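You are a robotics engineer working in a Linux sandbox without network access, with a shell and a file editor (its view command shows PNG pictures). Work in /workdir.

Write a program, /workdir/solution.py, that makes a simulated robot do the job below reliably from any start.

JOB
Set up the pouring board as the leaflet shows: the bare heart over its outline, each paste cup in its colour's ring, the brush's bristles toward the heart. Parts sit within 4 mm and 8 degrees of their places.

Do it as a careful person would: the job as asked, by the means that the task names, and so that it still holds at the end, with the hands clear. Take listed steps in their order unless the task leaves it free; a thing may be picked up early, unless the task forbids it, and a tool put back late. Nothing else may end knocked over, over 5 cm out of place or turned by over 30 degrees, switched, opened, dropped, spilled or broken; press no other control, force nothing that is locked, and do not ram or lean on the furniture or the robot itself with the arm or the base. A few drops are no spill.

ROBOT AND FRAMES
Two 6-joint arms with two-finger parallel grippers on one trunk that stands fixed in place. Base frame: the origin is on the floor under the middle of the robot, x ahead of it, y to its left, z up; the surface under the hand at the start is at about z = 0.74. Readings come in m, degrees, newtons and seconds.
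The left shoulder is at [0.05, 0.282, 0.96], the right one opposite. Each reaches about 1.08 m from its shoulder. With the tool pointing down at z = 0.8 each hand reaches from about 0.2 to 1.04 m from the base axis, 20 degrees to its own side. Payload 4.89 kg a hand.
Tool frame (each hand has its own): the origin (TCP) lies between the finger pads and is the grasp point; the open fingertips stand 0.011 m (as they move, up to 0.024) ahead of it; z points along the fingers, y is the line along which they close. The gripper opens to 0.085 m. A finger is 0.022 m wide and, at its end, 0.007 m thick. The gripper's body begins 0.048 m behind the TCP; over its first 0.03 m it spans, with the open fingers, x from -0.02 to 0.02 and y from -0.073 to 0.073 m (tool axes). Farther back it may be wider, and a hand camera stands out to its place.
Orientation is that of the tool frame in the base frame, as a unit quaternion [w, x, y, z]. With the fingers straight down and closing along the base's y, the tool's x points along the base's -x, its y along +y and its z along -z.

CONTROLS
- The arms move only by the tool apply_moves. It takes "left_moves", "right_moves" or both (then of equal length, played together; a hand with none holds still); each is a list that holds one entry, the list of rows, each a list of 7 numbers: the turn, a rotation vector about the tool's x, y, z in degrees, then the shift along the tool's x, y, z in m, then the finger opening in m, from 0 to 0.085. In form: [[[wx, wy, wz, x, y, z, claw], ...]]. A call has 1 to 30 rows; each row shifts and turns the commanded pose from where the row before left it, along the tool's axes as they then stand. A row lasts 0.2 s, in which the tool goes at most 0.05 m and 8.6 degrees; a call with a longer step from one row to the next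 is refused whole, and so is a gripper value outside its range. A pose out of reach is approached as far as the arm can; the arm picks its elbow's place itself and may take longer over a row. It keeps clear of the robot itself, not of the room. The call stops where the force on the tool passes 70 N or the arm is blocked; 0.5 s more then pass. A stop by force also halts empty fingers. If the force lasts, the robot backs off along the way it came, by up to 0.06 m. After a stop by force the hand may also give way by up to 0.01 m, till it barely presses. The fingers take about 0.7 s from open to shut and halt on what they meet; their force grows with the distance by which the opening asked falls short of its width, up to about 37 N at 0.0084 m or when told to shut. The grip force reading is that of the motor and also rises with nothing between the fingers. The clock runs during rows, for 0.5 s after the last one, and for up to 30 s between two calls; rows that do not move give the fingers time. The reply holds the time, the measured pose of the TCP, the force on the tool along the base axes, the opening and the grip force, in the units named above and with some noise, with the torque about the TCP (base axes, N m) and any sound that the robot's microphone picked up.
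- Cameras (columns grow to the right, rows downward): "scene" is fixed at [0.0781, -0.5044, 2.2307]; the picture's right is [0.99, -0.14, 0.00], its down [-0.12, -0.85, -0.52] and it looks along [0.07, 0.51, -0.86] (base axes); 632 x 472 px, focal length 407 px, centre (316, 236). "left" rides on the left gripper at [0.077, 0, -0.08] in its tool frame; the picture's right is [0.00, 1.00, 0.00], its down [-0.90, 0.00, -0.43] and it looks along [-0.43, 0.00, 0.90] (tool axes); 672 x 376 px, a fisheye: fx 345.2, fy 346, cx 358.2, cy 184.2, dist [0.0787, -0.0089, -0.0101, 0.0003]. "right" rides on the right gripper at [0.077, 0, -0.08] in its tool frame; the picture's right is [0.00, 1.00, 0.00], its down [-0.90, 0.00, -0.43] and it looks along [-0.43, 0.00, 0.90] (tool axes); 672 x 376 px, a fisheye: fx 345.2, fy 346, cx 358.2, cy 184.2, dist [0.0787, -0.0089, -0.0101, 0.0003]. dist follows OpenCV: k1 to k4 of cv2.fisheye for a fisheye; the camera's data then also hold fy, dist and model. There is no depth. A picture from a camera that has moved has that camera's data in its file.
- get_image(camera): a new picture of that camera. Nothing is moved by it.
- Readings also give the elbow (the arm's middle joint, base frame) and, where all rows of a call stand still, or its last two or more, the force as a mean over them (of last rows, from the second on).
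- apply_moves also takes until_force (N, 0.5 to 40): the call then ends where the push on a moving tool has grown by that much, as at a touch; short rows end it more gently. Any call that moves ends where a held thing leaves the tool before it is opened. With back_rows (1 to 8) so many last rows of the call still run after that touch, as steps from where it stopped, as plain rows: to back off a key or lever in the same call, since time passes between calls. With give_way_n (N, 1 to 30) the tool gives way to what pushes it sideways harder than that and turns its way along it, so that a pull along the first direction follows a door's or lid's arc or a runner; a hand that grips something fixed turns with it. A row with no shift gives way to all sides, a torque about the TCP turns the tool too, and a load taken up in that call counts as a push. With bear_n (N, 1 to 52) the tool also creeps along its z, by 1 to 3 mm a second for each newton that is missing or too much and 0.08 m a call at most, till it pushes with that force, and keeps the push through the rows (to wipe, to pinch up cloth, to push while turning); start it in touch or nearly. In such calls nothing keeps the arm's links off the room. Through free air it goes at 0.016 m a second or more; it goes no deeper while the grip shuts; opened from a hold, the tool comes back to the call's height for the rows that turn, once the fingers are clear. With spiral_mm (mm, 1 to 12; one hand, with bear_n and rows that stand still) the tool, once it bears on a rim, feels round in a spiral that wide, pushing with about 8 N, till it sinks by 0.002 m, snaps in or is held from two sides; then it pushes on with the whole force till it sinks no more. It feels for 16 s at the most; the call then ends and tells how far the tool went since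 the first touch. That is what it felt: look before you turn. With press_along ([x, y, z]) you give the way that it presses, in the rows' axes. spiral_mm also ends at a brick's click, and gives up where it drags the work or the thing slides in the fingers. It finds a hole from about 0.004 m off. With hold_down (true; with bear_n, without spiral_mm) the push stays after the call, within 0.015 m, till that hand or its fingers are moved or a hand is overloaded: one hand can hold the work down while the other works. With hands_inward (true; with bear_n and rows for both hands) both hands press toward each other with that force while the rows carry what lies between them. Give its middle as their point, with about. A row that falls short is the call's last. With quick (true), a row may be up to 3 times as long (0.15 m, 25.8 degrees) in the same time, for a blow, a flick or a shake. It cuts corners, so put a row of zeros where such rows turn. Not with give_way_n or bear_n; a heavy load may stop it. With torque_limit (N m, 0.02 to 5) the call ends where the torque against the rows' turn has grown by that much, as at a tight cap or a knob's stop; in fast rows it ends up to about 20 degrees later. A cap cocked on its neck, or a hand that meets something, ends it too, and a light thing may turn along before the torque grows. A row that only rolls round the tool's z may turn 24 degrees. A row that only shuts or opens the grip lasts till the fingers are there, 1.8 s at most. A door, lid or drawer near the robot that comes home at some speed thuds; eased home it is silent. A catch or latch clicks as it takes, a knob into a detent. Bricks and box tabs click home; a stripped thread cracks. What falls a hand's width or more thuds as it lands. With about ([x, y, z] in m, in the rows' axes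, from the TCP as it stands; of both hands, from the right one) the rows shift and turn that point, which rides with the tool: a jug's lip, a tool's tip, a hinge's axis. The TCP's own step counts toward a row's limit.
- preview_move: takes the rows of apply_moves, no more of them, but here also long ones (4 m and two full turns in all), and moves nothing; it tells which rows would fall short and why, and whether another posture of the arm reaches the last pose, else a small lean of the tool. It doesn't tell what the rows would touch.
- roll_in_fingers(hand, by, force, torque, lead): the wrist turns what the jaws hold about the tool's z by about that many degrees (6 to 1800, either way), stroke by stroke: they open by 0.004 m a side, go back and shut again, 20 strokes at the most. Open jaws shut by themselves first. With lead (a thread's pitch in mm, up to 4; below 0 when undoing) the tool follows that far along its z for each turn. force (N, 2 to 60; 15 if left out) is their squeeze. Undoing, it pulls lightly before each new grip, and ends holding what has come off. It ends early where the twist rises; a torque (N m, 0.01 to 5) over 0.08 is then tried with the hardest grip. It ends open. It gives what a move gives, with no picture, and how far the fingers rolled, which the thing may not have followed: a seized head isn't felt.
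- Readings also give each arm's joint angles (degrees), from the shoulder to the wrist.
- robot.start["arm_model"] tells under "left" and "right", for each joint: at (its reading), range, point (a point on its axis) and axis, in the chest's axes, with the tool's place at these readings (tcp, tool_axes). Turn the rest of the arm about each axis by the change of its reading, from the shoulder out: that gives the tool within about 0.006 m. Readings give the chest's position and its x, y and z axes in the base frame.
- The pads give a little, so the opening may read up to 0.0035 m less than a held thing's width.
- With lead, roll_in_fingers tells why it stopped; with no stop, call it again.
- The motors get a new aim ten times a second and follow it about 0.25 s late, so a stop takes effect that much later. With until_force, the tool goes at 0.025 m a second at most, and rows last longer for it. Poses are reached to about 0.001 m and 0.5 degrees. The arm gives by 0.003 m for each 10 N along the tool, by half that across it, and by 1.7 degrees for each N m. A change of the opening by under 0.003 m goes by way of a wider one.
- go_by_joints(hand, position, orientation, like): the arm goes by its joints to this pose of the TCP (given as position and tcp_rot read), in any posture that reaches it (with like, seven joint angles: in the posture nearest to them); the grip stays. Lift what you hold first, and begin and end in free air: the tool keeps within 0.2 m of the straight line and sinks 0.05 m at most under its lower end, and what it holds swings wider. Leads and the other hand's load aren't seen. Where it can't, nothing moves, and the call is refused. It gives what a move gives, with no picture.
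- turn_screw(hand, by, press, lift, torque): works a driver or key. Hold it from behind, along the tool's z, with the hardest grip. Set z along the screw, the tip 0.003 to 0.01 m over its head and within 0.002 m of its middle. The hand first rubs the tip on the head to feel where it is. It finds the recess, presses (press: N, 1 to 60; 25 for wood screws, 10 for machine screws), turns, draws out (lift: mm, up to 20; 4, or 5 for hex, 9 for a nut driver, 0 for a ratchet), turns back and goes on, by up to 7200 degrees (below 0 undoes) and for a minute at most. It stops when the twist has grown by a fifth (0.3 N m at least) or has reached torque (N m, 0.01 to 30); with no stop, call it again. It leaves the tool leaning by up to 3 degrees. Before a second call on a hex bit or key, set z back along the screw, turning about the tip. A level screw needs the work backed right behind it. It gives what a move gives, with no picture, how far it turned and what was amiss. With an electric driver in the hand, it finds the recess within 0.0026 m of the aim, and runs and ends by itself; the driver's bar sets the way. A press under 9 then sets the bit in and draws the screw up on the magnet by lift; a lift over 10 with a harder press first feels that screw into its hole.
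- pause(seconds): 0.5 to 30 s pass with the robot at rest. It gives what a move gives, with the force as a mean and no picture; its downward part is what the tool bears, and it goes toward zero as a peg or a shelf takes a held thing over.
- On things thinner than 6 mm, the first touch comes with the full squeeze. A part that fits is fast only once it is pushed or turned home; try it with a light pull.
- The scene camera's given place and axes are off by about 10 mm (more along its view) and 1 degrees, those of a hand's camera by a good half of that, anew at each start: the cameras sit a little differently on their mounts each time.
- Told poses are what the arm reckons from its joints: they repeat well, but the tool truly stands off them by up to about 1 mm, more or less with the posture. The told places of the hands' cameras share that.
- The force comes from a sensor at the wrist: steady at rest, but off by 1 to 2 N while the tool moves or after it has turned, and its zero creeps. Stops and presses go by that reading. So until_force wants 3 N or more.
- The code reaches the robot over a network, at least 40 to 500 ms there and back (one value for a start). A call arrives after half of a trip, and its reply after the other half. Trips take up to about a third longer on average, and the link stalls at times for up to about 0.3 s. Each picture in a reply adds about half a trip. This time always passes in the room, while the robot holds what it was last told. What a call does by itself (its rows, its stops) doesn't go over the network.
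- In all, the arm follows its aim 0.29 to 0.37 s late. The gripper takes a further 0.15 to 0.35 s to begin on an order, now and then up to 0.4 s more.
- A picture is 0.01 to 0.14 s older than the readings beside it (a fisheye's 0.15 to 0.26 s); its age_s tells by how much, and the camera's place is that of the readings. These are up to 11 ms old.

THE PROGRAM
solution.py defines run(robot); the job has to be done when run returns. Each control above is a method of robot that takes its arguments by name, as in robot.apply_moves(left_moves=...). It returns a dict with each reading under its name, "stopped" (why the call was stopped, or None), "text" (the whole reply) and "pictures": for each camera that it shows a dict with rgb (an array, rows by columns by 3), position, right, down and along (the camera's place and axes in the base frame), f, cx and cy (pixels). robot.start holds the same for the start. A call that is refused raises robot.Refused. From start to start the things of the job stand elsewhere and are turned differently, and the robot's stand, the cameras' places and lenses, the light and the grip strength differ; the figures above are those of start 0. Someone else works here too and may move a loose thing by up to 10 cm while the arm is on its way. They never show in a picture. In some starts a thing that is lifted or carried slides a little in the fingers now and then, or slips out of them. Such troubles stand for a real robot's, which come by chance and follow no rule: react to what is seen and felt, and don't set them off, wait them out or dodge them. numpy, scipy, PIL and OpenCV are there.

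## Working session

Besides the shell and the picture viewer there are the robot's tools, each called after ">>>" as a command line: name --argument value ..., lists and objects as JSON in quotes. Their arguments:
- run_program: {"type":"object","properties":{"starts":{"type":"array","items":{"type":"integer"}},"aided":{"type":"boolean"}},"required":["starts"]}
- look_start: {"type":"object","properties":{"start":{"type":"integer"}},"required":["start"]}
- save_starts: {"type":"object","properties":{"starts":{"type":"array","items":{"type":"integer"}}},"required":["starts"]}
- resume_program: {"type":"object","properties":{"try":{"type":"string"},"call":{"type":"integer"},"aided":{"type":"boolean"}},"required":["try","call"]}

Start 0 reads:
time_s: 0.0
left_position: [0.6201, 0.2473, 1.0399]
left_tcp_rot: [0.0, 0.0, 1.0, 0.0]
left_wrist_force: [0.0, 0.0, 0.0]
left_moment: [0.0, 0.0, 0.0]
left_finger_gap: 0.0852
left_finger_force: 0.0
left_joint angles: [3.9, 12.2, 0.0, 91.6, 103.8, 90.0, 4.0]
left_elbow: [0.149, 0.4069, 1.375]
right_position: [0.6496, -0.2787, 0.9845]
right_tcp_rot: [-0.001, 0.0, 1.0, 0.0]
right_wrist_force: [0.0, 0.0, 0.0]
right_moment: [0.0, 0.0, 0.0]
right_finger_gap: 0.0852
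right_finger_force: 0.1
right_joint angles: [0.7, 17.1, 0.0, 93.7, 110.8, 90.0, 0.7]
right_elbow: [0.185, -0.412, 1.3658]
chest position: [-0.0001, 0.0001, 0.96]
chest axes: [[1.0, -0.0002, 0.0], [0.0002, 1.0, 0.0], [0.0, 0.0, 1.0]]
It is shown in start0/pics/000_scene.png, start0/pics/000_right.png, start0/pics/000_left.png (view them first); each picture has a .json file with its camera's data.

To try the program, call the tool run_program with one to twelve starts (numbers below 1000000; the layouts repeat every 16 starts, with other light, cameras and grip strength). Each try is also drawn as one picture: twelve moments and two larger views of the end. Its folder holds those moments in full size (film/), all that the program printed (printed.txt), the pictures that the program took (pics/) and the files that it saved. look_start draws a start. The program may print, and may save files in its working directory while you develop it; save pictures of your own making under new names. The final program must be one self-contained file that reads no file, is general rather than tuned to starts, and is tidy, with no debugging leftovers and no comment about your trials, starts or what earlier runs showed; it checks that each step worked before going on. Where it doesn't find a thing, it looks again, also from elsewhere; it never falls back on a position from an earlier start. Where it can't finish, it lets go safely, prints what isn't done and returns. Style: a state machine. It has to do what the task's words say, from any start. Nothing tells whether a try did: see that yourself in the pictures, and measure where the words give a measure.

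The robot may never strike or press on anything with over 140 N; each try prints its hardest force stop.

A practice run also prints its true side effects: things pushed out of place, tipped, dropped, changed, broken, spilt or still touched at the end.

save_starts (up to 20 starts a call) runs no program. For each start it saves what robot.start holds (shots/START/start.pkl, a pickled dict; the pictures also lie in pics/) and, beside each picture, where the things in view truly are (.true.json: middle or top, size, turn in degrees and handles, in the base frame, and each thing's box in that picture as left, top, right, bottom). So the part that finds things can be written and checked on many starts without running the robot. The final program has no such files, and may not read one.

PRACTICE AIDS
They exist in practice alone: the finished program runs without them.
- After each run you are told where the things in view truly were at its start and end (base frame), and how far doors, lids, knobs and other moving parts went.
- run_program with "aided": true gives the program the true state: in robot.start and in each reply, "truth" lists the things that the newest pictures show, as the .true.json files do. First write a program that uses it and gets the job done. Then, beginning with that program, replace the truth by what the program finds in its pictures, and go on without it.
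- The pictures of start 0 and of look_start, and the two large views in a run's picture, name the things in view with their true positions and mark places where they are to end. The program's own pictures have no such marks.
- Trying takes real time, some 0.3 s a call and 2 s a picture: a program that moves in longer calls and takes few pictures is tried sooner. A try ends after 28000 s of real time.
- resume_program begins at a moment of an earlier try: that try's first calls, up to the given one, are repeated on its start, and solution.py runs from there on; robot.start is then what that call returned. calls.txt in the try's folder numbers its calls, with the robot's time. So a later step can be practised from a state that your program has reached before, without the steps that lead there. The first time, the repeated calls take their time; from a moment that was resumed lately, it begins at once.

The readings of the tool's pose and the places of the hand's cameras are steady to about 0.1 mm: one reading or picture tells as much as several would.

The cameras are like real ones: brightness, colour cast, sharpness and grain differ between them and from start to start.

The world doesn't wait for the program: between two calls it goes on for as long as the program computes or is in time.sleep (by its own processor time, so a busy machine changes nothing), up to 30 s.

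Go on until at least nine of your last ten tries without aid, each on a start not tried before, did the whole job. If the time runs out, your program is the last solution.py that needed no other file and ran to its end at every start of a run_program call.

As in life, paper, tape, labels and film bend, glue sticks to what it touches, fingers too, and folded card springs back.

```bash
cd /workdir; ls -laR . | head -50; cat start0/pics/*.json; nproc; python3 -V
```

```text
.:
total 16
drwxr-xr-x  4 agent agent 4096 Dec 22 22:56 .
drwxr-xr-x 22 root  root  4096 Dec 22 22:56 ..
drwxr-xr-x  2 agent agent 4096 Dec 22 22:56 pics
drwxr-xr-x  3 agent agent 4096 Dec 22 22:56 start0

./pics:
total 8
drwxr-xr-x 2 agent agent 4096 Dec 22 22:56 .
drwxr-xr-x 4 agent agent 4096 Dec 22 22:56 ..

./start0:
total 12
drwxr-xr-x 3 agent agent 4096 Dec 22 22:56 .
drwxr-xr-x 4 agent agent 4096 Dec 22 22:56 ..
drwxr-xr-x 2 agent agent 4096 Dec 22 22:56 pics

./start0/pics:
total 1220
drwxr-xr-x 2 agent agent   4096 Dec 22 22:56 .
drwxr-xr-x 3 agent agent   4096 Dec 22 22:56 ..
-rw-r--r-- 1 agent agent    272 Jan  1  1970 000_left.json
-rw-r--r-- 1 agent agent 343064 Jan  1  1970 000_left.png
-rw-r--r-- 1 agent agent    268 Jan  1  1970 000_right.json
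-rw-r--r-- 1 agent agent 414323 Jan  1  1970 000_right.png
-rw-r--r-- 1 agent agent    198 Jan  1  1970 000_scene.json
-rw-r--r-- 1 agent agent 465386 Jan  1  1970 000_scene.png
{"position": [0.5428, 0.2477, 1.1198], "right": [-0.0002, 1.0, 0.0001], "down": [0.9025, 0.0002, 0.4306], "along": [0.4306, 0.0003, -0.9025], "f": 345.2, "cx": 358.2, "cy": 184.2, "fy": 346.0, "dist": [0.0787, -0.0089, -0.0101, 0.0003], "model": "fisheye", "age_s": 0.212}{"position": [0.5733, -0.2785, 1.0643], "right": [0.0002, 1.0, 0.0], "down": [0.9031, -0.0003, 0.4295], "along": [0.4295, -0.0, -0.9031], "f": 345.2, "cx": 358.2, "cy": 184.2, "fy": 346.0, "dist": [0.0787, -0.0089, -0.0101, 0.0003], "model": "fisheye", "age_s": 0.206}{"position": [0.0781, -0.5044, 2.2307], "right": [0.9904, -0.1384, 0.0], "down": [-0.1186, -0.8486, -0.5155], "along": [0.0713, 0.5106, -0.8569], "f": 407.0, "cx": 316.0, "cy": 236.0, "age_s": 0.02}2
Python 3.13.15
```

View /workdir/start0/pics/000_scene.png

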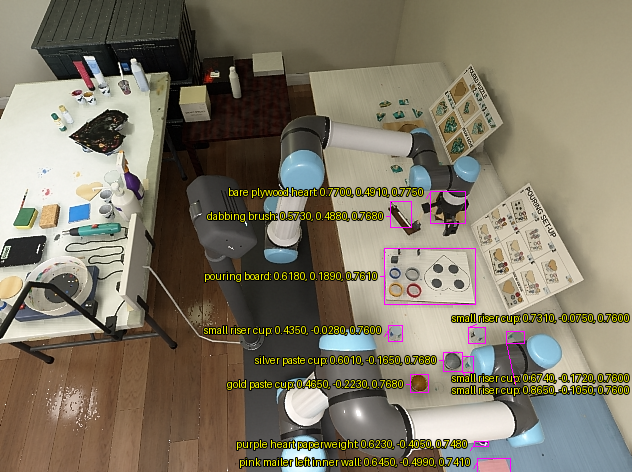

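View /workdir/start0/pics/000_right.png

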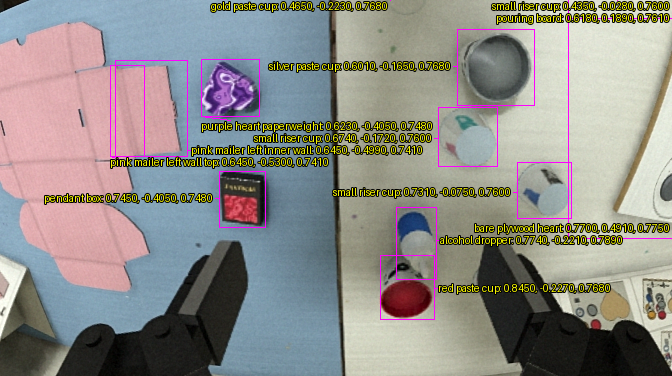

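View /workdir/start0/pics/000_left.png

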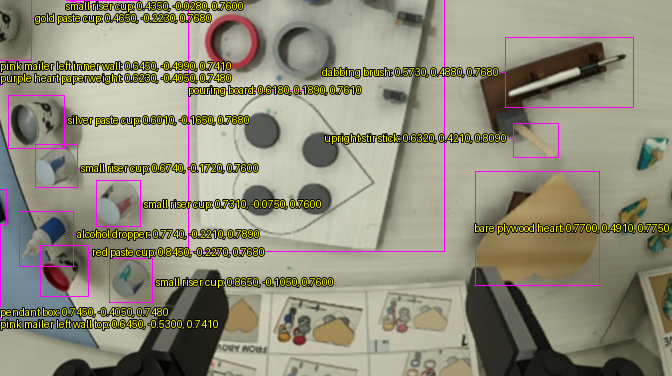

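>>> save_starts --starts '[0,1,2,3,4,5,6,7,8,9,10,11,12,13,14,15]'

```text
shots/0: start.pkl, pics/000_scene.true.json, pics/000_right.true.json, pics/000_left.true.json
shots/1: start.pkl, pics/000_scene.true.json, pics/000_right.true.json, pics/000_left.true.json
shots/2: start.pkl, pics/000_scene.true.json, pics/000_right.true.json, pics/000_left.true.json
shots/3: start.pkl, pics/000_scene.true.json, pics/000_right.true.json, pics/000_left.true.json
shots/4: start.pkl, pics/000_scene.true.json, pics/000_right.true.json, pics/000_left.true.json
shots/5: start.pkl, pics/000_scene.true.json, pics/000_right.true.json, pics/000_left.true.json
shots/6: start.pkl, pics/000_scene.true.json, pics/000_right.true.json, pics/000_left.true.json
shots/7: start.pkl, pics/000_scene.true.json, pics/000_right.true.json, pics/000_left.true.json
shots/8: start.pkl, pics/000_scene.true.json, pics/000_right.true.json, pics/000_left.true.json
shots/9: start.pkl, pics/000_scene.true.json, pics/000_right.true.json, pics/000_left.true.json
shots/10: start.pkl, pics/000_scene.true.json, pics/000_right.true.json, pics/000_left.true.json
shots/11: start.pkl, pics/000_scene.true.json, pics/000_right.true.json, pics/000_left.true.json
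shots/12: start.pkl, pics/000_scene.true.json, pics/000_right.true.json, pics/000_left.true.json
shots/13: start.pkl, pics/000_scene.true.json, pics/000_right.true.json, pics/000_left.true.json
shots/14: start.pkl, pics/000_scene.true.json, pics/000_right.true.json, pics/000_left.true.json
shots/15: start.pkl, pics/000_scene.true.json, pics/000_right.true.json, pics/000_left.true.json
```

```bash
cd /workdir; ls shots/0 shots/0/pics; cat shots/0/pics/000_scene.true.json; echo; cat shots/0/pics/000_left.true.json; echo; python3 -c "
import pickle
d=pickle.load(open('shots/0/start.pkl','rb'))
for k,v in d.items():
    if k=='pictures':
        for c,p in v.items(): print(c,{a:(b if a!='rgb' else b.shape) for a,b in p.items()})
    else: print(k,repr(v))
"
```

```text
shots/0:
pics
start.pkl

shots/0/pics:
000_left.json
000_left.png
000_left.true.json
000_right.json
000_right.png
000_right.true.json
000_scene.json
000_scene.png
000_scene.true.json
{"time_s": 0.0, "things": [{"name": "pouring board", "centre": [0.618, 0.189, 0.761], "size": [0.34, 0.23, 0.042], "yaw": 170.0, "tilt": 0, "foot_top_z": [0.74, 0.782], "box": [384, 248, 475, 304]}, {"name": "small riser cup", "centre": [0.731, -0.075, 0.76], "size": [0.052, 0.052, 0.04], "yaw": 154.0, "tilt": 0, "foot_top_z": [0.74, 0.78], "box": [468, 327, 485, 343]}, {"name": "small riser cup", "centre": [0.674, -0.172, 0.76], "size": [0.052, 0.052, 0.04], "yaw": -7.0, "tilt": 0, "foot_top_z": [0.74, 0.78], "box": [462, 356, 473, 372]}, {"name": "small riser cup", "centre": [0.435, -0.028, 0.76], "size": [0.052, 0.052, 0.04], "yaw": 86.0, "tilt": 0, "foot_top_z": [0.74, 0.78], "box": [388, 325, 402, 341]}, {"name": "small riser cup", "centre": [0.865, -0.105, 0.76], "size": [0.052, 0.052, 0.04], "yaw": -49.0, "tilt": 0, "foot_top_z":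 [0.74, 0.78], "box": [506, 331, 524, 343]}, {"name": "bare plywood heart", "centre": [0.77, 0.491, 0.775], "size": [0.179, 0.164, 0.007], "yaw": -90.0, "tilt": 0, "foot_top_z": [0.772, 0.779], "box": [430, 191, 465, 223]}, {"name": "red paste cup", "centre": [0.845, -0.227, 0.768], "size": [0.055, 0.055, 0.057], "yaw": 6.0, "tilt": 0, "foot_top_z": [0.74, 0.797]}, {"name": "gold paste cup", "centre": [0.465, -0.223, 0.768], "size": [0.055, 0.055, 0.057], "yaw": -94.0, "tilt": 0, "foot_top_z": [0.74, 0.797], "box": [410, 374, 428, 392]}, {"name": "silver paste cup", "centre": [0.601, -0.165, 0.768], "size": [0.055, 0.055, 0.057], "yaw": 91.0, "tilt": 0, "foot_top_z": [0.74, 0.797], "box": [443, 352, 462, 371]}, {"name": "alcohol dropper", "centre": [0.774, -0.221, 0.789], "size": [0.033, 0.033, 0.098], "yaw": 43.0, "tilt": 0, "foot_top_z": [0.74, 0.838]}, {"name": "dabbing brush", "centre": [0.573, 0.488, 0.768], "size": [0.16, 0.007, 0.008], "yaw": -69.0, "tilt": 18, "foot_top_z": [0.763, 0.772], "box": [390, 201, 411, 227]}, {"name": "upright stir stick", "centre": [0.632, 0.421, 0.809], "size": [0.01, 0.002, 0.114], "yaw": -69.0, "tilt": 2, "foot_top_z": [0.752, 0.866]}, {"name": "purple heart paperweight", "centre": [0.623, -0.405, 0.748], "size": [0.055, 0.05, 0.016], "yaw": -80.0, "tilt": 0, "foot_top_z": [0.74, 0.756], "box": [474, 441, 488, 446]}, {"name": "pendant box", "centre": [0.745, -0.405, 0.748], "size": [0.045, 0.055, 0.016], "yaw": -97.0, "tilt": 0, "foot_top_z": [0.74, 0.756]}, {"name": "pink mailer left inner wall", "centre": [0.645, -0.499, 0.741], "handles": [[0.645, -0.478, 0.741]], "moves": "turns", "axis": [1.0, 0.0, 0.0], "pivot": [0.645, -0.527, 0.741], "now": -0.0, "shut_open": [90.0, 0.0], "box": [477, 458, 510, 472]}, {"name": "pink mailer left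 wall top", "centre": [0.645, -0.53, 0.741], "moves": "turns", "axis": [1.0, 0.0, 0.0], "pivot": [0.645, -0.534, 0.741], "now": -0.0, "shut_open": [90.0, 0.0]}]}
{"time_s": 0.0, "things": [{"name": "pouring board", "centre": [0.618, 0.189, 0.761], "size": [0.34, 0.23, 0.042], "yaw": 170.0, "tilt": 0, "foot_top_z": [0.74, 0.782], "box": [188, -73, 444, 251]}, {"name": "small riser cup", "centre": [0.731, -0.075, 0.76], "size": [0.052, 0.052, 0.04], "yaw": 154.0, "tilt": 0, "foot_top_z": [0.74, 0.78], "box": [96, 180, 140, 226]}, {"name": "small riser cup", "centre": [0.674, -0.172, 0.76], "size": [0.052, 0.052, 0.04], "yaw": -7.0, "tilt": 0, "foot_top_z": [0.74, 0.78], "box": [35, 144, 77, 187]}, {"name": "small riser cup", "centre": [0.435, -0.028, 0.76], "size": [0.052, 0.052, 0.04], "yaw": 86.0, "tilt": 0, "foot_top_z": [0.74, 0.78], "box": [66, -70, 139, 0]}, {"name": "small riser cup", "centre": [0.865, -0.105, 0.76], "size": [0.052, 0.052, 0.04], "yaw": -49.0, "tilt": 0, "foot_top_z": [0.74, 0.78], "box": [109, 258, 152, 302]}, {"name": "bare plywood heart", "centre": [0.77, 0.491, 0.775], "size": [0.179, 0.164, 0.007], "yaw": -90.0, "tilt": 0, "foot_top_z": [0.772, 0.779], "box": [475, 171, 599, 285]}, {"name": "red paste cup", "centre": [0.845, -0.227, 0.768], "size": [0.055, 0.055, 0.057], "yaw": 6.0, "tilt": 0, "foot_top_z": [0.74, 0.797], "box": [40, 245, 88, 296]}, {"name": "gold paste cup", "centre": [0.465, -0.223, 0.768], "size": [0.055, 0.055, 0.057], "yaw": -94.0, "tilt": 0, "foot_top_z": [0.74, 0.797], "box": [-37, -18, 31, 60]}, {"name": "silver paste cup", "centre": [0.601, -0.165, 0.768], "size": [0.055, 0.055, 0.057], "yaw": 91.0, "tilt": 0, "foot_top_z": [0.74, 0.797], "box": [8, 95, 64, 148]}, {"name": "alcohol dropper", "centre": [0.774, -0.221, 0.789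], "size": [0.033, 0.033, 0.098], "yaw": 43.0, "tilt": 0, "foot_top_z": [0.74, 0.838], "box": [19, 211, 73, 266]}, {"name": "dabbing brush", "centre": [0.573, 0.488, 0.768], "size": [0.16, 0.007, 0.008], "yaw": -69.0, "tilt": 18, "foot_top_z": [0.763, 0.772], "box": [505, 37, 633, 107]}, {"name": "upright stir stick", "centre": [0.632, 0.421, 0.809], "size": [0.01, 0.002, 0.114], "yaw": -69.0, "tilt": 2, "foot_top_z": [0.752, 0.866], "box": [513, 123, 558, 157]}, {"name": "purple heart paperweight", "centre": [0.623, -0.405, 0.748], "size": [0.055, 0.05, 0.016], "yaw": -80.0, "tilt": 0, "foot_top_z": [0.74, 0.756], "box": [-39, 126, -16, 160]}, {"name": "pendant box", "centre": [0.745, -0.405, 0.748], "size": [0.045, 0.055, 0.016], "yaw": -97.0, "tilt": 0, "foot_top_z": [0.74, 0.756], "box": [-21, 189, 6, 224]}, {"name": "pink mailer left inner wall", "centre": [0.645, -0.499, 0.741], "handles": [[0.645, -0.478, 0.741]], "moves": "turns", "axis": [1.0, 0.0, 0.0], "pivot": [0.645, -0.527, 0.741], "now": -0.0, "shut_open": [90.0, 0.0], "box": [-59, 127, -29, 181]}, {"name": "pink mailer left wall top", "centre": [0.645, -0.53, 0.741], "moves": "turns", "axis": [1.0, 0.0, 0.0], "pivot": [0.645, -0.534, 0.741], "now": -0.0, "shut_open": [90.0, 0.0], "box": [-59, 133, -42, 181]}]}
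stopped None
text 'time_s: 0.0\nleft_position: [0.6201, 0.2473, 1.0399]\nleft_tcp_rot: [0.0, 0.0, 1.0, 0.0]\nleft_wrist_force: [0.0, 0.0, 0.0]\nleft_moment: [0.0, 0.0, 0.0]\nleft_finger_gap: 0.0852\nleft_finger_force: 0.0\nleft_joint angles: [3.9, 12.2, 0.0, 91.6, 103.8, 90.0, 4.0]\nleft_elbow: [0.149, 0.4069, 1.375]\nright_position: [0.6496, -0.2787, 0.9845]\nright_tcp_rot: [-0.001, 0.0, 1.0, 0.0]\nright_wrist_force: [0.0, 0.0, 0.0]\nright_moment: [0.0, 0.0, 0.0]\nright_finger_gap: 0.0852\nright_finger_force: 0.1\nright_joint angles: [0.7, 17.1, 0.0, 93.7, 110.8, 90.0, 0.7]\nright_elbow: [0.185, -0.412, 1.3658]\nchest position: [-0.0001, 0.0001, 0.96]\nchest axes: [[1.0, -0.0002, 0.0], [0.0002, 1.0, 0.0], [0.0, 0.0, 1.0]]'
time_s 0.0
left_position [0.6201, 0.2473, 1.0399]
left_tcp_rot [0.0, 0.0, 1.0, 0.0]
left_wrist_force [0.0, 0.0, 0.0]
left_moment [0.0, 0.0, 0.0]
left_finger_gap 0.0852
left_finger_force 0.0
left_joint angles [3.9, 12.2, 0.0, 91.6, 103.8, 90.0, 4.0]
left_elbow [0.149, 0.4069, 1.375]
right_position [0.6496, -0.2787, 0.9845]
right_tcp_rot [-0.001, 0.0, 1.0, 0.0]
right_wrist_force [0.0, 0.0, 0.0]
right_moment [0.0, 0.0, 0.0]
right_finger_gap 0.0852
right_finger_force 0.1
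right_joint angles [0.7, 17.1, 0.0, 93.7, 110.8, 90.0, 0.7]
right_elbow [0.185, -0.412, 1.3658]
chest position [-0.0001, 0.0001, 0.96]
chest axes [[1.0, -0.0002, 0.0], [0.0002, 1.0, 0.0], [0.0, 0.0, 1.0]]
scene {'position': array([ 0.0781, -0.5044,  2.2307]), 'right': array([ 0.9904, -0.1384,  0.    ]), 'down': array([-0.1186, -0.8486, -0.5155]), 'along': array([ 0.0713,  0.5106, -0.8569]), 'f': 407.0, 'cx': 316.0, 'cy': 236.0, 'age_s': 0.02, 'rgb': (472, 632, 3)}
right {'position': array([ 0.5733, -0.2785,  1.0643]), 'right': array([2.e-04, 1.e+00, 0.e+00]), 'down': array([ 9.031e-01, -3.000e-04,  4.295e-01]), 'along': array([ 0.4295, -0.    , -0.9031]), 'f': 345.2, 'cx': 358.2, 'cy': 184.2, 'fy': 346.0, 'dist': array([ 0.0787, -0.0089, -0.0101,  0.0003]), 'model': 'fisheye', 'age_s': 0.206, 'rgb': (376, 672, 3)}
left {'position': array([0.5428, 0.2477, 1.1198]), 'right': array([-2.e-04,  1.e+00,  1.e-04]), 'down': array([9.025e-01, 2.000e-04, 4.306e-01]), 'along': array([ 4.306e-01,  3.000e-04, -9.025e-01]), 'f': 345.2, 'cx': 358.2, 'cy': 184.2, 'fy': 346.0, 'dist': array([ 0.0787, -0.0089, -0.0101,  0.0003]), 'model': 'fisheye', 'age_s': 0.212, 'rgb': (376, 672, 3)}
arm_model {'left': {'at': [3.93, 12.21, 0.0, 91.6, 103.83, 90.04, 3.96], 'range': [[-170.0, 170.0], [-95.0, 112.0], [0.0, 0.0], [2.0, 164.0], [-66.0, 273.0], [-170.0, 170.0], [-175.0, 175.0]], 'point': [[0.06, 0.42, 0.0], [0.0506, 0.2823, 0.0], [0.0506, 0.2823, 0.0], [0.1492, 0.4069, 0.4154], [0.529, 0.3808, 0.3218], [0.5203, 0.2541, 0.3218], [0.6201, 0.2473, 0.2218]], 'axis': [[0.0, 0.0, -1.0], [0.0685, 0.9977, 0.0], [0.0, 0.0, 0.0], [0.0685, 0.9977, 0.0], [-0.0685, -0.9977, 0.0], [0.9977, -0.0685, 0.0002], [-0.0002, -0.0007, 1.0]], 'slides': [False, False, False, False, False, False, False], 'tcp': [0.6201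, 0.2474, 0.0798], 'tool_axes': [[-1.0, -0.0006, -0.0002], [-0.0006, 1.0, 0.0007], [0.0002, 0.0007, -1.0]]}, 'right': {'at': [0.7, 17.15, 0.0, 93.68, 110.77, 89.98, 0.7], 'range': [[-170.0, 170.0], [-95.0, 112.0], [0.0, 0.0], [2.0, 164.0], [-66.0, 273.0], [-170.0, 170.0], [-175.0, 175.0]], 'point': [[0.06, -0.42, 0.0], [0.0583, -0.282, 0.0], [0.0583, -0.282, 0.0], [0.1852, -0.4115, 0.4061], [0.5516, -0.407, 0.2667], [0.55, -0.28, 0.2667], [0.6499, -0.2787, 0.1667]], 'axis': [[0.0, 0.0, 1.0], [-0.0123, 0.9999, 0.0], [0.0, 0.0, 0.0], [-0.0123, 0.9999, 0.0], [0.0123, -0.9999, 0.0], [-0.9999, -0.0123, 0.0009], [-0.0009, 0.0004, -1.0]], 'slides': [False, False, False, False, False, False, False], 'tcp': [0.6498, -0.2787, 0.0246], 'tool_axes': [[-1.0, 0.0, 0.0009], [0.0, 1.0, 0.0004], [-0.0009, 0.0004, -1.0]]}}
```

```bash
cd /workdir; mkdir -p dev v; cat > dev/mont.py <<'E'
import pickle,cv2,numpy as np
def load(s): return pickle.load(open(f'/workdir/shots/{s}/start.pkl','rb'))
for g in range(4):
    ims=[]
    for s in range(4*g,4*g+4):
        d=load(s); im=d['pictures']['scene']['rgb'][:,:,::-1].copy()
        cv2.putText(im,str(s),(10,30),0,1,(0,255,255),2); ims.append(im)
    cv2.imwrite(f'v/scene{g}.png',np.vstack([np.hstack(ims[:2]),np.hstack(ims[2:])]))
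    ims=[]
    for s in range(4*g,4*g+4):
        d=load(s); im=np.hstack([d['pictures'][c]['rgb'][:,:,::-1] for c in ('right','left')]).copy()
        cv2.putText(im,str(s),(10,30),0,1,(0,255,255),2); ims.append(im)
    cv2.imwrite(f'v/hand{g}.png',np.vstack(ims))
d=load(0); im=d['pictures']['scene']['rgb'][:,:,::-1]
cv2.imwrite('v/z.png',cv2.resize(im[150:420,360:600],None,fx=5,fy=5,interpolation=cv2.INTER_CUBIC))
E
python3 dev/mont.py
python3 - <<'E'
import json
for s in range(16):
    print('---',s)
    for t in json.load(open(f'/workdir/shots/{s}/pics/000_scene.true.json'))['things']:
        if 'size' in t: print('  ',t['name'],t['centre'],t['size'],t['yaw'],t['tilt'], 'vis' if 'box' in t else '')
E
```

```text
--- 0
   pouring board [0.618, 0.189, 0.761] [0.34, 0.23, 0.042] 170.0 0 vis
   small riser cup [0.731, -0.075, 0.76] [0.052, 0.052, 0.04] 154.0 0 vis
   small riser cup [0.674, -0.172, 0.76] [0.052, 0.052, 0.04] -7.0 0 vis
   small riser cup [0.435, -0.028, 0.76] [0.052, 0.052, 0.04] 86.0 0 vis
   small riser cup [0.865, -0.105, 0.76] [0.052, 0.052, 0.04] -49.0 0 vis
   bare plywood heart [0.77, 0.491, 0.775] [0.179, 0.164, 0.007] -90.0 0 vis
   red paste cup [0.845, -0.227, 0.768] [0.055, 0.055, 0.057] 6.0 0 
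   gold paste cup [0.465, -0.223, 0.768] [0.055, 0.055, 0.057] -94.0 0 vis
   silver paste cup [0.601, -0.165, 0.768] [0.055, 0.055, 0.057] 91.0 0 vis
   alcohol dropper [0.774, -0.221, 0.789] [0.033, 0.033, 0.098] 43.0 0 
   dabbing brush [0.573, 0.488, 0.768] [0.16, 0.007, 0.008] -69.0 18 vis
   upright stir stick [0.632, 0.421, 0.809] [0.01, 0.002, 0.114] -69.0 2 
   purple heart paperweight [0.623, -0.405, 0.748] [0.055, 0.05, 0.016] -80.0 0 vis
   pendant box [0.745, -0.405, 0.748] [0.045, 0.055, 0.016] -97.0 0 
--- 1
   pouring board [0.775, 0.11, 0.761] [0.34, 0.23, 0.042] -90.0 0 vis
   small riser cup [0.558, 0.041, 0.76] [0.052, 0.052, 0.04] -86.0 0 vis
   small riser cup [0.619, -0.218, 0.76] [0.052, 0.052, 0.04] -65.0 0 vis
   small riser cup [0.862, -0.254, 0.76] [0.052, 0.052, 0.04] -49.0 0 vis
   small riser cup [0.668, -0.107, 0.76] [0.052, 0.052, 0.04] -81.0 0 vis
   bare plywood heart [0.813, 0.426, 0.775] [0.179, 0.164, 0.007] -88.0 0 vis
   red paste cup [0.538, -0.189, 0.768] [0.055, 0.055, 0.057] -180.0 0 vis
   gold paste cup [0.732, -0.273, 0.768] [0.055, 0.055, 0.057] 87.0 0 vis
   silver paste cup [0.802, -0.158, 0.768] [0.055, 0.055, 0.057] 78.0 0 vis
   alcohol dropper [1.014, -0.27, 0.789] [0.033, 0.033, 0.098] 156.0 0 vis
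   dabbing brush [0.537, 0.3, 0.768] [0.16, 0.007, 0.008] -56.0 18 vis
   upright stir stick [0.61, 0.247, 0.809] [0.01, 0.002, 0.114] -56.0 2 
   purple heart paperweight [0.673, -0.455, 0.748] [0.055, 0.05, 0.016] -80.0 0 vis
   pendant box [0.795, -0.455, 0.748] [0.045, 0.055, 0.016] -97.0 0 
--- 2
   pouring board [0.719, 0.214, 0.761] [0.34, 0.23, 0.042] -88.0 0 vis
   small riser cup [0.553, 0.234, 0.76] [0.052, 0.052, 0.04] 100.0 0 vis
   small riser cup [0.543, 0.142, 0.76] [0.052, 0.052, 0.04] 24.0 0 vis
   small riser cup [0.676, -0.031, 0.76] [0.052, 0.052, 0.04] 175.0 0 vis
   small riser cup [0.616, -0.164, 0.76] [0.052, 0.052, 0.04] -24.0 0 vis
   bare plywood heart [0.797, 0.527, 0.775] [0.179, 0.164, 0.007] -109.0 0 vis
   red paste cup [0.463, -0.165, 0.768] [0.055, 0.055, 0.057] 127.0 0 vis
   gold paste cup [0.539, -0.048, 0.768] [0.055, 0.055, 0.057] 15.0 0 vis
   silver paste cup [0.957, -0.149, 0.768] [0.055, 0.055, 0.057] -123.0 0 vis
   alcohol dropper [0.788, -0.104, 0.789] [0.033, 0.033, 0.098] 177.0 0 vis
   dabbing brush [0.509, 0.46, 0.768] [0.16, 0.007, 0.008] -95.0 18 vis
   upright stir stick [0.532, 0.374, 0.809] [0.01, 0.002, 0.114] -95.0 2 vis
   brush holder [0.519, 0.439, 0.76] [0.16, 0.064, 0.04] -95.0 0 vis
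   purple heart paperweight [0.623, -0.355, 0.748] [0.055, 0.05, 0.016] -80.0 0 vis
   board rest [0.801, 0.525, 0.756] [0.09, 0.08, 0.032] -117.0 0 vis
   pendant box [0.745, -0.355, 0.748] [0.045, 0.055, 0.016] -97.0 0 vis
--- 3
   pouring board [0.46, 0.214, 0.761] [0.34, 0.23, 0.042] 164.0 0 vis
   small riser cup [0.512, -0.172, 0.76] [0.052, 0.052, 0.04] 77.0 0 vis
   small riser cup [0.5, -0.017, 0.76] [0.052, 0.052, 0.04] -79.0 0 vis
   small riser cup [0.903, -0.066, 0.76] [0.052, 0.052, 0.04] 113.0 0 
   small riser cup [0.791, -0.059, 0.76] [0.052, 0.052, 0.04] -142.0 0 vis
   bare plywood heart [0.664, 0.535, 0.775] [0.179, 0.164, 0.007] -87.0 0 vis
   red paste cup [0.652, -0.016, 0.768] [0.055, 0.055, 0.057] -108.0 0 vis
   gold paste cup [0.599, -0.119, 0.768] [0.055, 0.055, 0.057] -167.0 0 vis
   silver paste cup [0.759, -0.148, 0.768] [0.055, 0.055, 0.057] -69.0 0 vis
   alcohol dropper [0.683, -0.178, 0.789] [0.033, 0.033, 0.098] -167.0 0 vis
   dabbing brush [0.506, 0.509, 0.768] [0.16, 0.007, 0.008] -98.0 18 vis
   upright stir stick [0.525, 0.421, 0.809] [0.01, 0.002, 0.114] -98.0 2 
   pendant box [0.645, -0.355, 0.748] [0.045, 0.055, 0.016] -97.0 0 vis
   purple heart paperweight [0.523, -0.355, 0.748] [0.055, 0.05, 0.016] -80.0 0 vis
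   brush holder [0.516, 0.487, 0.76] [0.16, 0.064, 0.04] -98.0 0 vis
   pouring leaflet [0.882, 0.217, 0.873] [0.42, 0.193, 0.265] -93.0 0 vis
--- 4
   pouring board [0.797, 0.061, 0.761] [0.34, 0.23, 0.042] -87.0 0 vis
   small riser cup [0.623, -0.316, 0.76] [0.052, 0.052, 0.04] 54.0 0 vis
   small riser cup [0.505, -0.125, 0.76] [0.052, 0.052, 0.04] 128.0 0 vis
   small riser cup [1.059, -0.301, 0.76] [0.052, 0.052, 0.04] -29.0 0 vis
   small riser cup [0.838, -0.242, 0.76] [0.052, 0.052, 0.04] -105.0 0 vis
   bare plywood heart [0.823, 0.366, 0.775] [0.179, 0.164, 0.007] -81.0 0 vis
   red paste cup [0.708, -0.2, 0.768] [0.055, 0.055, 0.057] 176.0 0 vis
   gold paste cup [0.582, -0.034, 0.768] [0.055, 0.055, 0.057] 143.0 0 vis
   silver paste cup [0.603, 0.153, 0.768] [0.055, 0.055, 0.057] -67.0 0 vis
   alcohol dropper [0.705, -0.275, 0.789] [0.033, 0.033, 0.098] 86.0 0 vis
   dabbing brush [0.535, 0.343, 0.768] [0.16, 0.007, 0.008] -65.0 18 vis
   upright stir stick [0.6, 0.28, 0.809] [0.01, 0.002, 0.114] -65.0 2 
   purple heart paperweight [0.673, -0.505, 0.748] [0.055, 0.05, 0.016] -80.0 0 vis
   pendant box [0.795, -0.505, 0.748] [0.045, 0.055, 0.016] -97.0 0 vis
--- 5
   pouring board [0.641, 0.212, 0.761] [0.34, 0.23, 0.042] -93.0 0 vis
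   small riser cup [0.452, 0.303, 0.76] [0.052, 0.052, 0.04] 11.0 0 vis
   small riser cup [0.378, -0.05, 0.76] [0.052, 0.052, 0.04] -131.0 0 vis
   small riser cup [0.886, -0.069, 0.76] [0.052, 0.052, 0.04] 27.0 0 
   small riser cup [0.772, -0.192, 0.76] [0.052, 0.052, 0.04] -154.0 0 vis
   bare plywood heart [0.664, 0.503, 0.775] [0.179, 0.164, 0.007] -87.0 0 vis
   red paste cup [0.753, -0.071, 0.768] [0.055, 0.055, 0.057] 45.0 0 vis
   gold paste cup [0.512, -0.106, 0.768] [0.055, 0.055, 0.057] -120.0 0 vis
   silver paste cup [0.41, 0.097, 0.768] [0.055, 0.055, 0.057] -50.0 0 vis
   alcohol dropper [0.906, -0.15, 0.789] [0.033, 0.033, 0.098] -28.0 0 vis
   dabbing brush [0.513, 0.518, 0.768] [0.16, 0.007, 0.008] -88.0 18 vis
   upright stir stick [0.547, 0.435, 0.809] [0.01, 0.002, 0.114] -88.0 2 
   purple heart paperweight [0.523, -0.355, 0.748] [0.055, 0.05, 0.016] -80.0 0 vis
   pendant box [0.645, -0.355, 0.748] [0.045, 0.055, 0.016] -97.0 0 vis
   board rest [0.669, 0.503, 0.756] [0.09, 0.08, 0.032] -95.0 0 vis
   brush holder [0.526, 0.498, 0.76] [0.16, 0.064, 0.04] -88.0 0 vis
--- 6
   pouring board [0.73, 0.109, 0.761] [0.34, 0.23, 0.042] -91.0 0 vis
   small riser cup [0.53, 0.097, 0.76] [0.052, 0.052, 0.04] -122.0 0 vis
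   small riser cup [0.738, -0.213, 0.76] [0.052, 0.052, 0.04] 13.0 0 vis
   small riser cup [0.823, -0.155, 0.76] [0.052, 0.052, 0.04] -127.0 0 vis
   small riser cup [0.697, -0.123, 0.76] [0.052, 0.052, 0.04] -141.0 0 vis
   bare plywood heart [0.752, 0.404, 0.775] [0.179, 0.164, 0.007] -88.0 0 vis
   red paste cup [0.459, -0.071, 0.768] [0.055, 0.055, 0.057] 131.0 0 vis
   gold paste cup [0.764, -0.302, 0.768] [0.055, 0.055, 0.057] -125.0 0 vis
   silver paste cup [0.575, -0.156, 0.768] [0.055, 0.055, 0.057] 83.0 0 vis
   alcohol dropper [0.919, -0.148, 0.789] [0.033, 0.033, 0.098] -140.0 0 
   dabbing brush [0.531, 0.426, 0.768] [0.16, 0.007, 0.008] -101.0 18 vis
   upright stir stick [0.547, 0.337, 0.809] [0.01, 0.002, 0.114] -101.0 2 vis
   purple heart paperweight [0.623, -0.455, 0.748] [0.055, 0.05, 0.016] -80.0 0 vis
   pendant box [0.745, -0.455, 0.748] [0.045, 0.055, 0.016] -97.0 0 vis
   brush holder [0.54, 0.404, 0.76] [0.16, 0.064, 0.04] -101.0 0 vis
--- 7
   pouring board [0.753, 0.132, 0.761] [0.34, 0.23, 0.042] 12.0 0 vis
   small riser cup [0.506, -0.134, 0.76] [0.052, 0.052, 0.04] 50.0 0 vis
   small riser cup [0.664, -0.076, 0.76] [0.052, 0.052, 0.04] 72.0 0 vis
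   small riser cup [1.069, -0.183, 0.76] [0.052, 0.052, 0.04] -46.0 0 vis
   small riser cup [0.843, -0.259, 0.76] [0.052, 0.052, 0.04] 175.0 0 vis
   bare plywood heart [0.865, 0.44, 0.775] [0.179, 0.164, 0.007] -85.0 0 vis
   red paste cup [0.714, -0.225, 0.768] [0.055, 0.055, 0.057] 161.0 0 vis
   gold paste cup [0.931, -0.253, 0.768] [0.055, 0.055, 0.057] -145.0 0 vis
   silver paste cup [0.892, -0.149, 0.768] [0.055, 0.055, 0.057] -83.0 0 vis
   alcohol dropper [0.827, -0.129, 0.789] [0.033, 0.033, 0.098] -77.0 0 vis
   dabbing brush [0.612, 0.419, 0.768] [0.16, 0.007, 0.008] -110.0 18 vis
   upright stir stick [0.613, 0.329, 0.809] [0.01, 0.002, 0.114] -110.0 2 vis
   brush holder [0.617, 0.396, 0.76] [0.16, 0.064, 0.04] -110.0 0 vis
   board rest [0.87, 0.44, 0.756] [0.09, 0.08, 0.032] -93.0 0 vis
   purple heart paperweight [0.723, -0.455, 0.748] [0.055, 0.05, 0.016] -80.0 0 
--- 8
   pouring board [0.706, 0.166, 0.761] [0.34, 0.23, 0.042] -91.0 0 vis
   small riser cup [0.513, 0.176, 0.76] [0.052, 0.052, 0.04] 166.0 0 vis
   small riser cup [0.508, -0.152, 0.76] [0.052, 0.052, 0.04] -6.0 0 vis
   small riser cup [0.75, -0.076, 0.76] [0.052, 0.052, 0.04] 89.0 0 vis
   small riser cup [0.704, -0.192, 0.76] [0.052, 0.052, 0.04] -91.0 0 vis
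   bare plywood heart [0.757, 0.484, 0.775] [0.179, 0.164, 0.007] -83.0 0 vis
   red paste cup [0.787, -0.161, 0.768] [0.055, 0.055, 0.057] 61.0 0 vis
   gold paste cup [0.596, -0.177, 0.768] [0.055, 0.055, 0.057] -56.0 0 vis
   silver paste cup [0.512, 0.043, 0.768] [0.055, 0.055, 0.057] 14.0 0 vis
   alcohol dropper [0.928, -0.116, 0.789] [0.033, 0.033, 0.098] -67.0 0 
   dabbing brush [0.471, 0.395, 0.768] [0.16, 0.007, 0.008] -76.0 18 
   upright stir stick [0.523, 0.321, 0.809] [0.01, 0.002, 0.114] -76.0 2 
   brush holder [0.489, 0.379, 0.76] [0.16, 0.064, 0.04] -76.0 0 vis
   purple heart paperweight [0.573, -0.405, 0.748] [0.055, 0.05, 0.016] -80.0 0 vis
   pendant box [0.695, -0.405, 0.748] [0.045, 0.055, 0.016] -97.0 0 vis
   board rest [0.762, 0.485, 0.756] [0.09, 0.08, 0.032] -91.0 0 vis
--- 9
   pouring board [0.775, 0.16, 0.761] [0.34, 0.23, 0.042] -90.0 0 vis
   small riser cup [0.577, 0.111, 0.76] [0.052, 0.052, 0.04] -171.0 0 vis
   small riser cup [0.559, -0.031, 0.76] [0.052, 0.052, 0.04] 158.0 0 vis
   small riser cup [0.583, -0.154, 0.76] [0.052, 0.052, 0.04] -95.0 0 vis
   small riser cup [0.904, -0.102, 0.76] [0.052, 0.052, 0.04] 125.0 0 vis
   bare plywood heart [0.821, 0.469, 0.775] [0.179, 0.164, 0.007] -80.0 0 vis
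   red paste cup [0.787, -0.117, 0.768] [0.055, 0.055, 0.057] -126.0 0 vis
   gold paste cup [0.703, -0.184, 0.768] [0.055, 0.055, 0.057] -180.0 0 vis
   silver paste cup [1.078, -0.16, 0.768] [0.055, 0.055, 0.057] -143.0 0 vis
   alcohol dropper [0.812, -0.207, 0.789] [0.033, 0.033, 0.098] -20.0 0 vis
   dabbing brush [0.52, 0.366, 0.768] [0.16, 0.007, 0.008] -78.0 18 vis
   upright stir stick [0.569, 0.29, 0.809] [0.01, 0.002, 0.114] -78.0 2 
   brush holder [0.537, 0.349, 0.76] [0.16, 0.064, 0.04] -78.0 0 vis
   purple heart paperweight [0.673, -0.405, 0.748] [0.055, 0.05, 0.016] -80.0 0 vis
   pendant box [0.795, -0.405, 0.748] [0.045, 0.055, 0.016] -97.0 0 vis
--- 10
   pouring board [0.725, 0.06, 0.761] [0.34, 0.23, 0.042] -90.0 0 vis
   small riser cup [0.533, -0.028, 0.76] [0.052, 0.052, 0.04] -155.0 0 vis
   small riser cup [0.559, -0.195, 0.76] [0.052, 0.052, 0.04] -102.0 0 vis
   small riser cup [0.677, -0.278, 0.76] [0.052, 0.052, 0.04] 79.0 0 vis
   small riser cup [1.019, -0.28, 0.76] [0.052, 0.052, 0.04] 141.0 0 vis
   bare plywood heart [0.827, 0.386, 0.775] [0.179, 0.164, 0.007] -71.0 0 vis
   red paste cup [0.796, -0.174, 0.768] [0.055, 0.055, 0.057] 51.0 0 vis
   gold paste cup [0.582, -0.338, 0.768] [0.055, 0.055, 0.057] -74.0 0 vis
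   silver paste cup [0.69, -0.163, 0.768] [0.055, 0.055, 0.057] 121.0 0 vis
   alcohol dropper [0.759, -0.269, 0.789] [0.033, 0.033, 0.098] 5.0 0 vis
   dabbing brush [0.597, 0.39, 0.768] [0.16, 0.007, 0.008] -85.0 18 
   upright stir stick [0.637, 0.309, 0.809] [0.01, 0.002, 0.114] -85.0 2 
   brush holder [0.612, 0.371, 0.76] [0.16, 0.064, 0.04] -85.0 0 vis
   purple heart paperweight [0.623, -0.505, 0.748] [0.055, 0.05, 0.016] -80.0 0 vis
   pouring leaflet [0.984, 0.043, 0.873] [0.42, 0.193, 0.265] -92.0 0 vis
   pendant box [0.745, -0.505, 0.748] [0.045, 0.055, 0.016] -97.0 0 vis
--- 11
   pouring board [0.705, 0.163, 0.761] [0.34, 0.23, 0.042] -178.0 0 vis
   small riser cup [0.581, -0.02, 0.76] [0.052, 0.052, 0.04] 1.0 0 vis
   small riser cup [0.612, -0.2, 0.76] [0.052, 0.052, 0.04] 113.0 0 vis
   small riser cup [0.76, -0.173, 0.76] [0.052, 0.052, 0.04] -106.0 0 vis
   small riser cup [0.86, -0.049, 0.76] [0.052, 0.052, 0.04] 124.0 0 vis
   bare plywood heart [0.81, 0.404, 0.775] [0.179, 0.164, 0.007] -82.0 0 vis
   red paste cup [0.855, -0.27, 0.768] [0.055, 0.055, 0.057] 135.0 0 vis
   gold paste cup [0.771, -0.043, 0.768] [0.055, 0.055, 0.057] -62.0 0 vis
   silver paste cup [0.95, -0.232, 0.768] [0.055, 0.055, 0.057] 175.0 0 vis
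   alcohol dropper [0.678, -0.053, 0.789] [0.033, 0.033, 0.098] 20.0 0 vis
   dabbing brush [0.629, 0.403, 0.768] [0.16, 0.007, 0.008] -81.0 18 vis
   upright stir stick [0.674, 0.325, 0.809] [0.01, 0.002, 0.114] -81.0 2 
   brush holder [0.645, 0.386, 0.76] [0.16, 0.064, 0.04] -81.0 0 vis
   purple heart paperweight [0.673, -0.455, 0.748] [0.055, 0.05, 0.016] -80.0 0 vis
   pendant box [0.795, -0.455, 0.748] [0.045, 0.055, 0.016] -97.0 0 vis
   board rest [0.815, 0.405, 0.756] [0.09, 0.08, 0.032] -90.0 0 vis
--- 12
   pouring board [0.648, 0.15, 0.761] [0.34, 0.23, 0.042] 15.0 0 vis
   small riser cup [0.926, 0.015, 0.76] [0.052, 0.052, 0.04] -19.0 0 vis
   small riser cup [0.896, -0.099, 0.76] [0.052, 0.052, 0.04] -154.0 0 vis
   small riser cup [0.89, 0.292, 0.76] [0.052, 0.052, 0.04] 101.0 0 vis
   small riser cup [0.903, 0.193, 0.76] [0.052, 0.052, 0.04] -64.0 0 vis
   bare plywood heart [0.853, 0.431, 0.775] [0.179, 0.164, 0.007] -92.0 0 vis
   red paste cup [0.895, -0.206, 0.768] [0.055, 0.055, 0.057] 108.0 0 vis
   gold paste cup [0.737, -0.06, 0.768] [0.055, 0.055, 0.057] -179.0 0 vis
   silver paste cup [0.719, -0.199, 0.768] [0.055, 0.055, 0.057] -55.0 0 vis
   alcohol dropper [1.051, -0.173, 0.789] [0.033, 0.033, 0.098] -22.0 0 vis
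   dabbing brush [0.614, 0.437, 0.768] [0.16, 0.007, 0.008] -121.0 18 vis
   upright stir stick [0.598, 0.349, 0.809] [0.01, 0.002, 0.114] -121.0 2 vis
   brush holder [0.614, 0.414, 0.76] [0.16, 0.064, 0.04] -121.0 0 vis
   purple heart paperweight [0.723, -0.405, 0.748] [0.055, 0.05, 0.016] -80.0 0 vis
   board rest [0.859, 0.43, 0.756] [0.09, 0.08, 0.032] -100.0 0 vis
   pendant box [0.845, -0.405, 0.748] [0.045, 0.055, 0.016] -97.0 0 vis
--- 13
   pouring board [0.742, 0.108, 0.761] [0.34, 0.23, 0.042] -92.0 0 vis
   small riser cup [0.487, 0.117, 0.76] [0.052, 0.052, 0.04] -80.0 0 vis
   small riser cup [0.63, -0.191, 0.76] [0.052, 0.052, 0.04] -10.0 0 vis
   small riser cup [0.938, -0.215, 0.76] [0.052, 0.052, 0.04] 6.0 0 vis
   small riser cup [0.751, -0.138, 0.76] [0.052, 0.052, 0.04] 82.0 0 vis
   bare plywood heart [0.785, 0.393, 0.775] [0.179, 0.164, 0.007] -91.0 0 vis
   red paste cup [0.764, -0.233, 0.768] [0.055, 0.055, 0.057] 111.0 0 vis
   gold paste cup [0.571, -0.111, 0.768] [0.055, 0.055, 0.057] 101.0 0 vis
   silver paste cup [0.624, -0.287, 0.768] [0.055, 0.055, 0.057] 9.0 0 vis
   alcohol dropper [0.455, -0.156, 0.789] [0.033, 0.033, 0.098] -101.0 0 vis
   dabbing brush [0.529, 0.43, 0.768] [0.16, 0.007, 0.008] -91.0 18 vis
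   upright stir stick [0.559, 0.345, 0.809] [0.01, 0.002, 0.114] -91.0 2 vis
   purple heart paperweight [0.623, -0.455, 0.748] [0.055, 0.05, 0.016] -80.0 0 vis
   pendant box [0.745, -0.455, 0.748] [0.045, 0.055, 0.016] -97.0 0 vis
   brush holder [0.541, 0.41, 0.76] [0.16, 0.064, 0.04] -91.0 0 vis
--- 14
   pouring board [0.582, 0.098, 0.761] [0.34, 0.23, 0.042] -4.0 0 vis
   small riser cup [0.659, -0.35, 0.76] [0.052, 0.052, 0.04] -178.0 0 vis
   small riser cup [0.705, -0.242, 0.76] [0.052, 0.052, 0.04] -6.0 0 vis
   small riser cup [0.474, -0.304, 0.76] [0.052, 0.052, 0.04] 23.0 0 vis
   small riser cup [0.813, -0.277, 0.76] [0.052, 0.052, 0.04] 79.0 0 vis
   bare plywood heart [0.714, 0.354, 0.775] [0.179, 0.164, 0.007] -84.0 0 vis
   red paste cup [0.577, -0.129, 0.768] [0.055, 0.055, 0.057] -20.0 0 vis
   gold paste cup [0.47, -0.212, 0.768] [0.055, 0.055, 0.057] -11.0 0 vis
   silver paste cup [0.733, -0.325, 0.768] [0.055, 0.055, 0.057] -85.0 0 vis
   alcohol dropper [0.768, -0.204, 0.789] [0.033, 0.033, 0.098] 178.0 0 vis
   dabbing brush [0.473, 0.375, 0.768] [0.16, 0.007, 0.008] -87.0 18 vis
   upright stir stick [0.509, 0.292, 0.809] [0.01, 0.002, 0.114] -87.0 2 vis
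   purple heart paperweight [0.573, -0.505, 0.748] [0.055, 0.05, 0.016] -80.0 0 vis
   pendant box [0.695, -0.505, 0.748] [0.045, 0.055, 0.016] -97.0 0 vis
   brush holder [0.487, 0.355, 0.76] [0.16, 0.064, 0.04] -87.0 0 vis
--- 15
   pouring board [0.849, 0.114, 0.761] [0.34, 0.23, 0.042] -91.0 0 vis
   small riser cup [0.6, -0.044, 0.76] [0.052, 0.052, 0.04] -11.0 0 vis
   small riser cup [0.912, -0.231, 0.76] [0.052, 0.052, 0.04] -43.0 0 vis
   small riser cup [0.655, -0.23, 0.76] [0.052, 0.052, 0.04] 166.0 0 vis
   small riser cup [0.958, -0.145, 0.76] [0.052, 0.052, 0.04] 113.0 0 vis
   bare plywood heart [0.879, 0.418, 0.775] [0.179, 0.164, 0.007] -81.0 0 vis
   red paste cup [1.083, -0.196, 0.768] [0.055, 0.055, 0.057] 119.0 0 vis
   gold paste cup [0.768, -0.156, 0.768] [0.055, 0.055, 0.057] 154.0 0 vis
   silver paste cup [0.856, -0.139, 0.768] [0.055, 0.055, 0.057] 108.0 0 vis
   alcohol dropper [0.753, -0.231, 0.789] [0.033, 0.033, 0.098] -66.0 0 vis
   dabbing brush [0.606, 0.316, 0.768] [0.16, 0.007, 0.008] -72.0 18 vis
   upright stir stick [0.663, 0.246, 0.809] [0.01, 0.002, 0.114] -72.0 2 
   brush holder [0.624, 0.301, 0.76] [0.16, 0.064, 0.04] -72.0 0 vis
   purple heart paperweight [0.723, -0.455, 0.748] [0.055, 0.05, 0.016] -80.0 0 vis
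```

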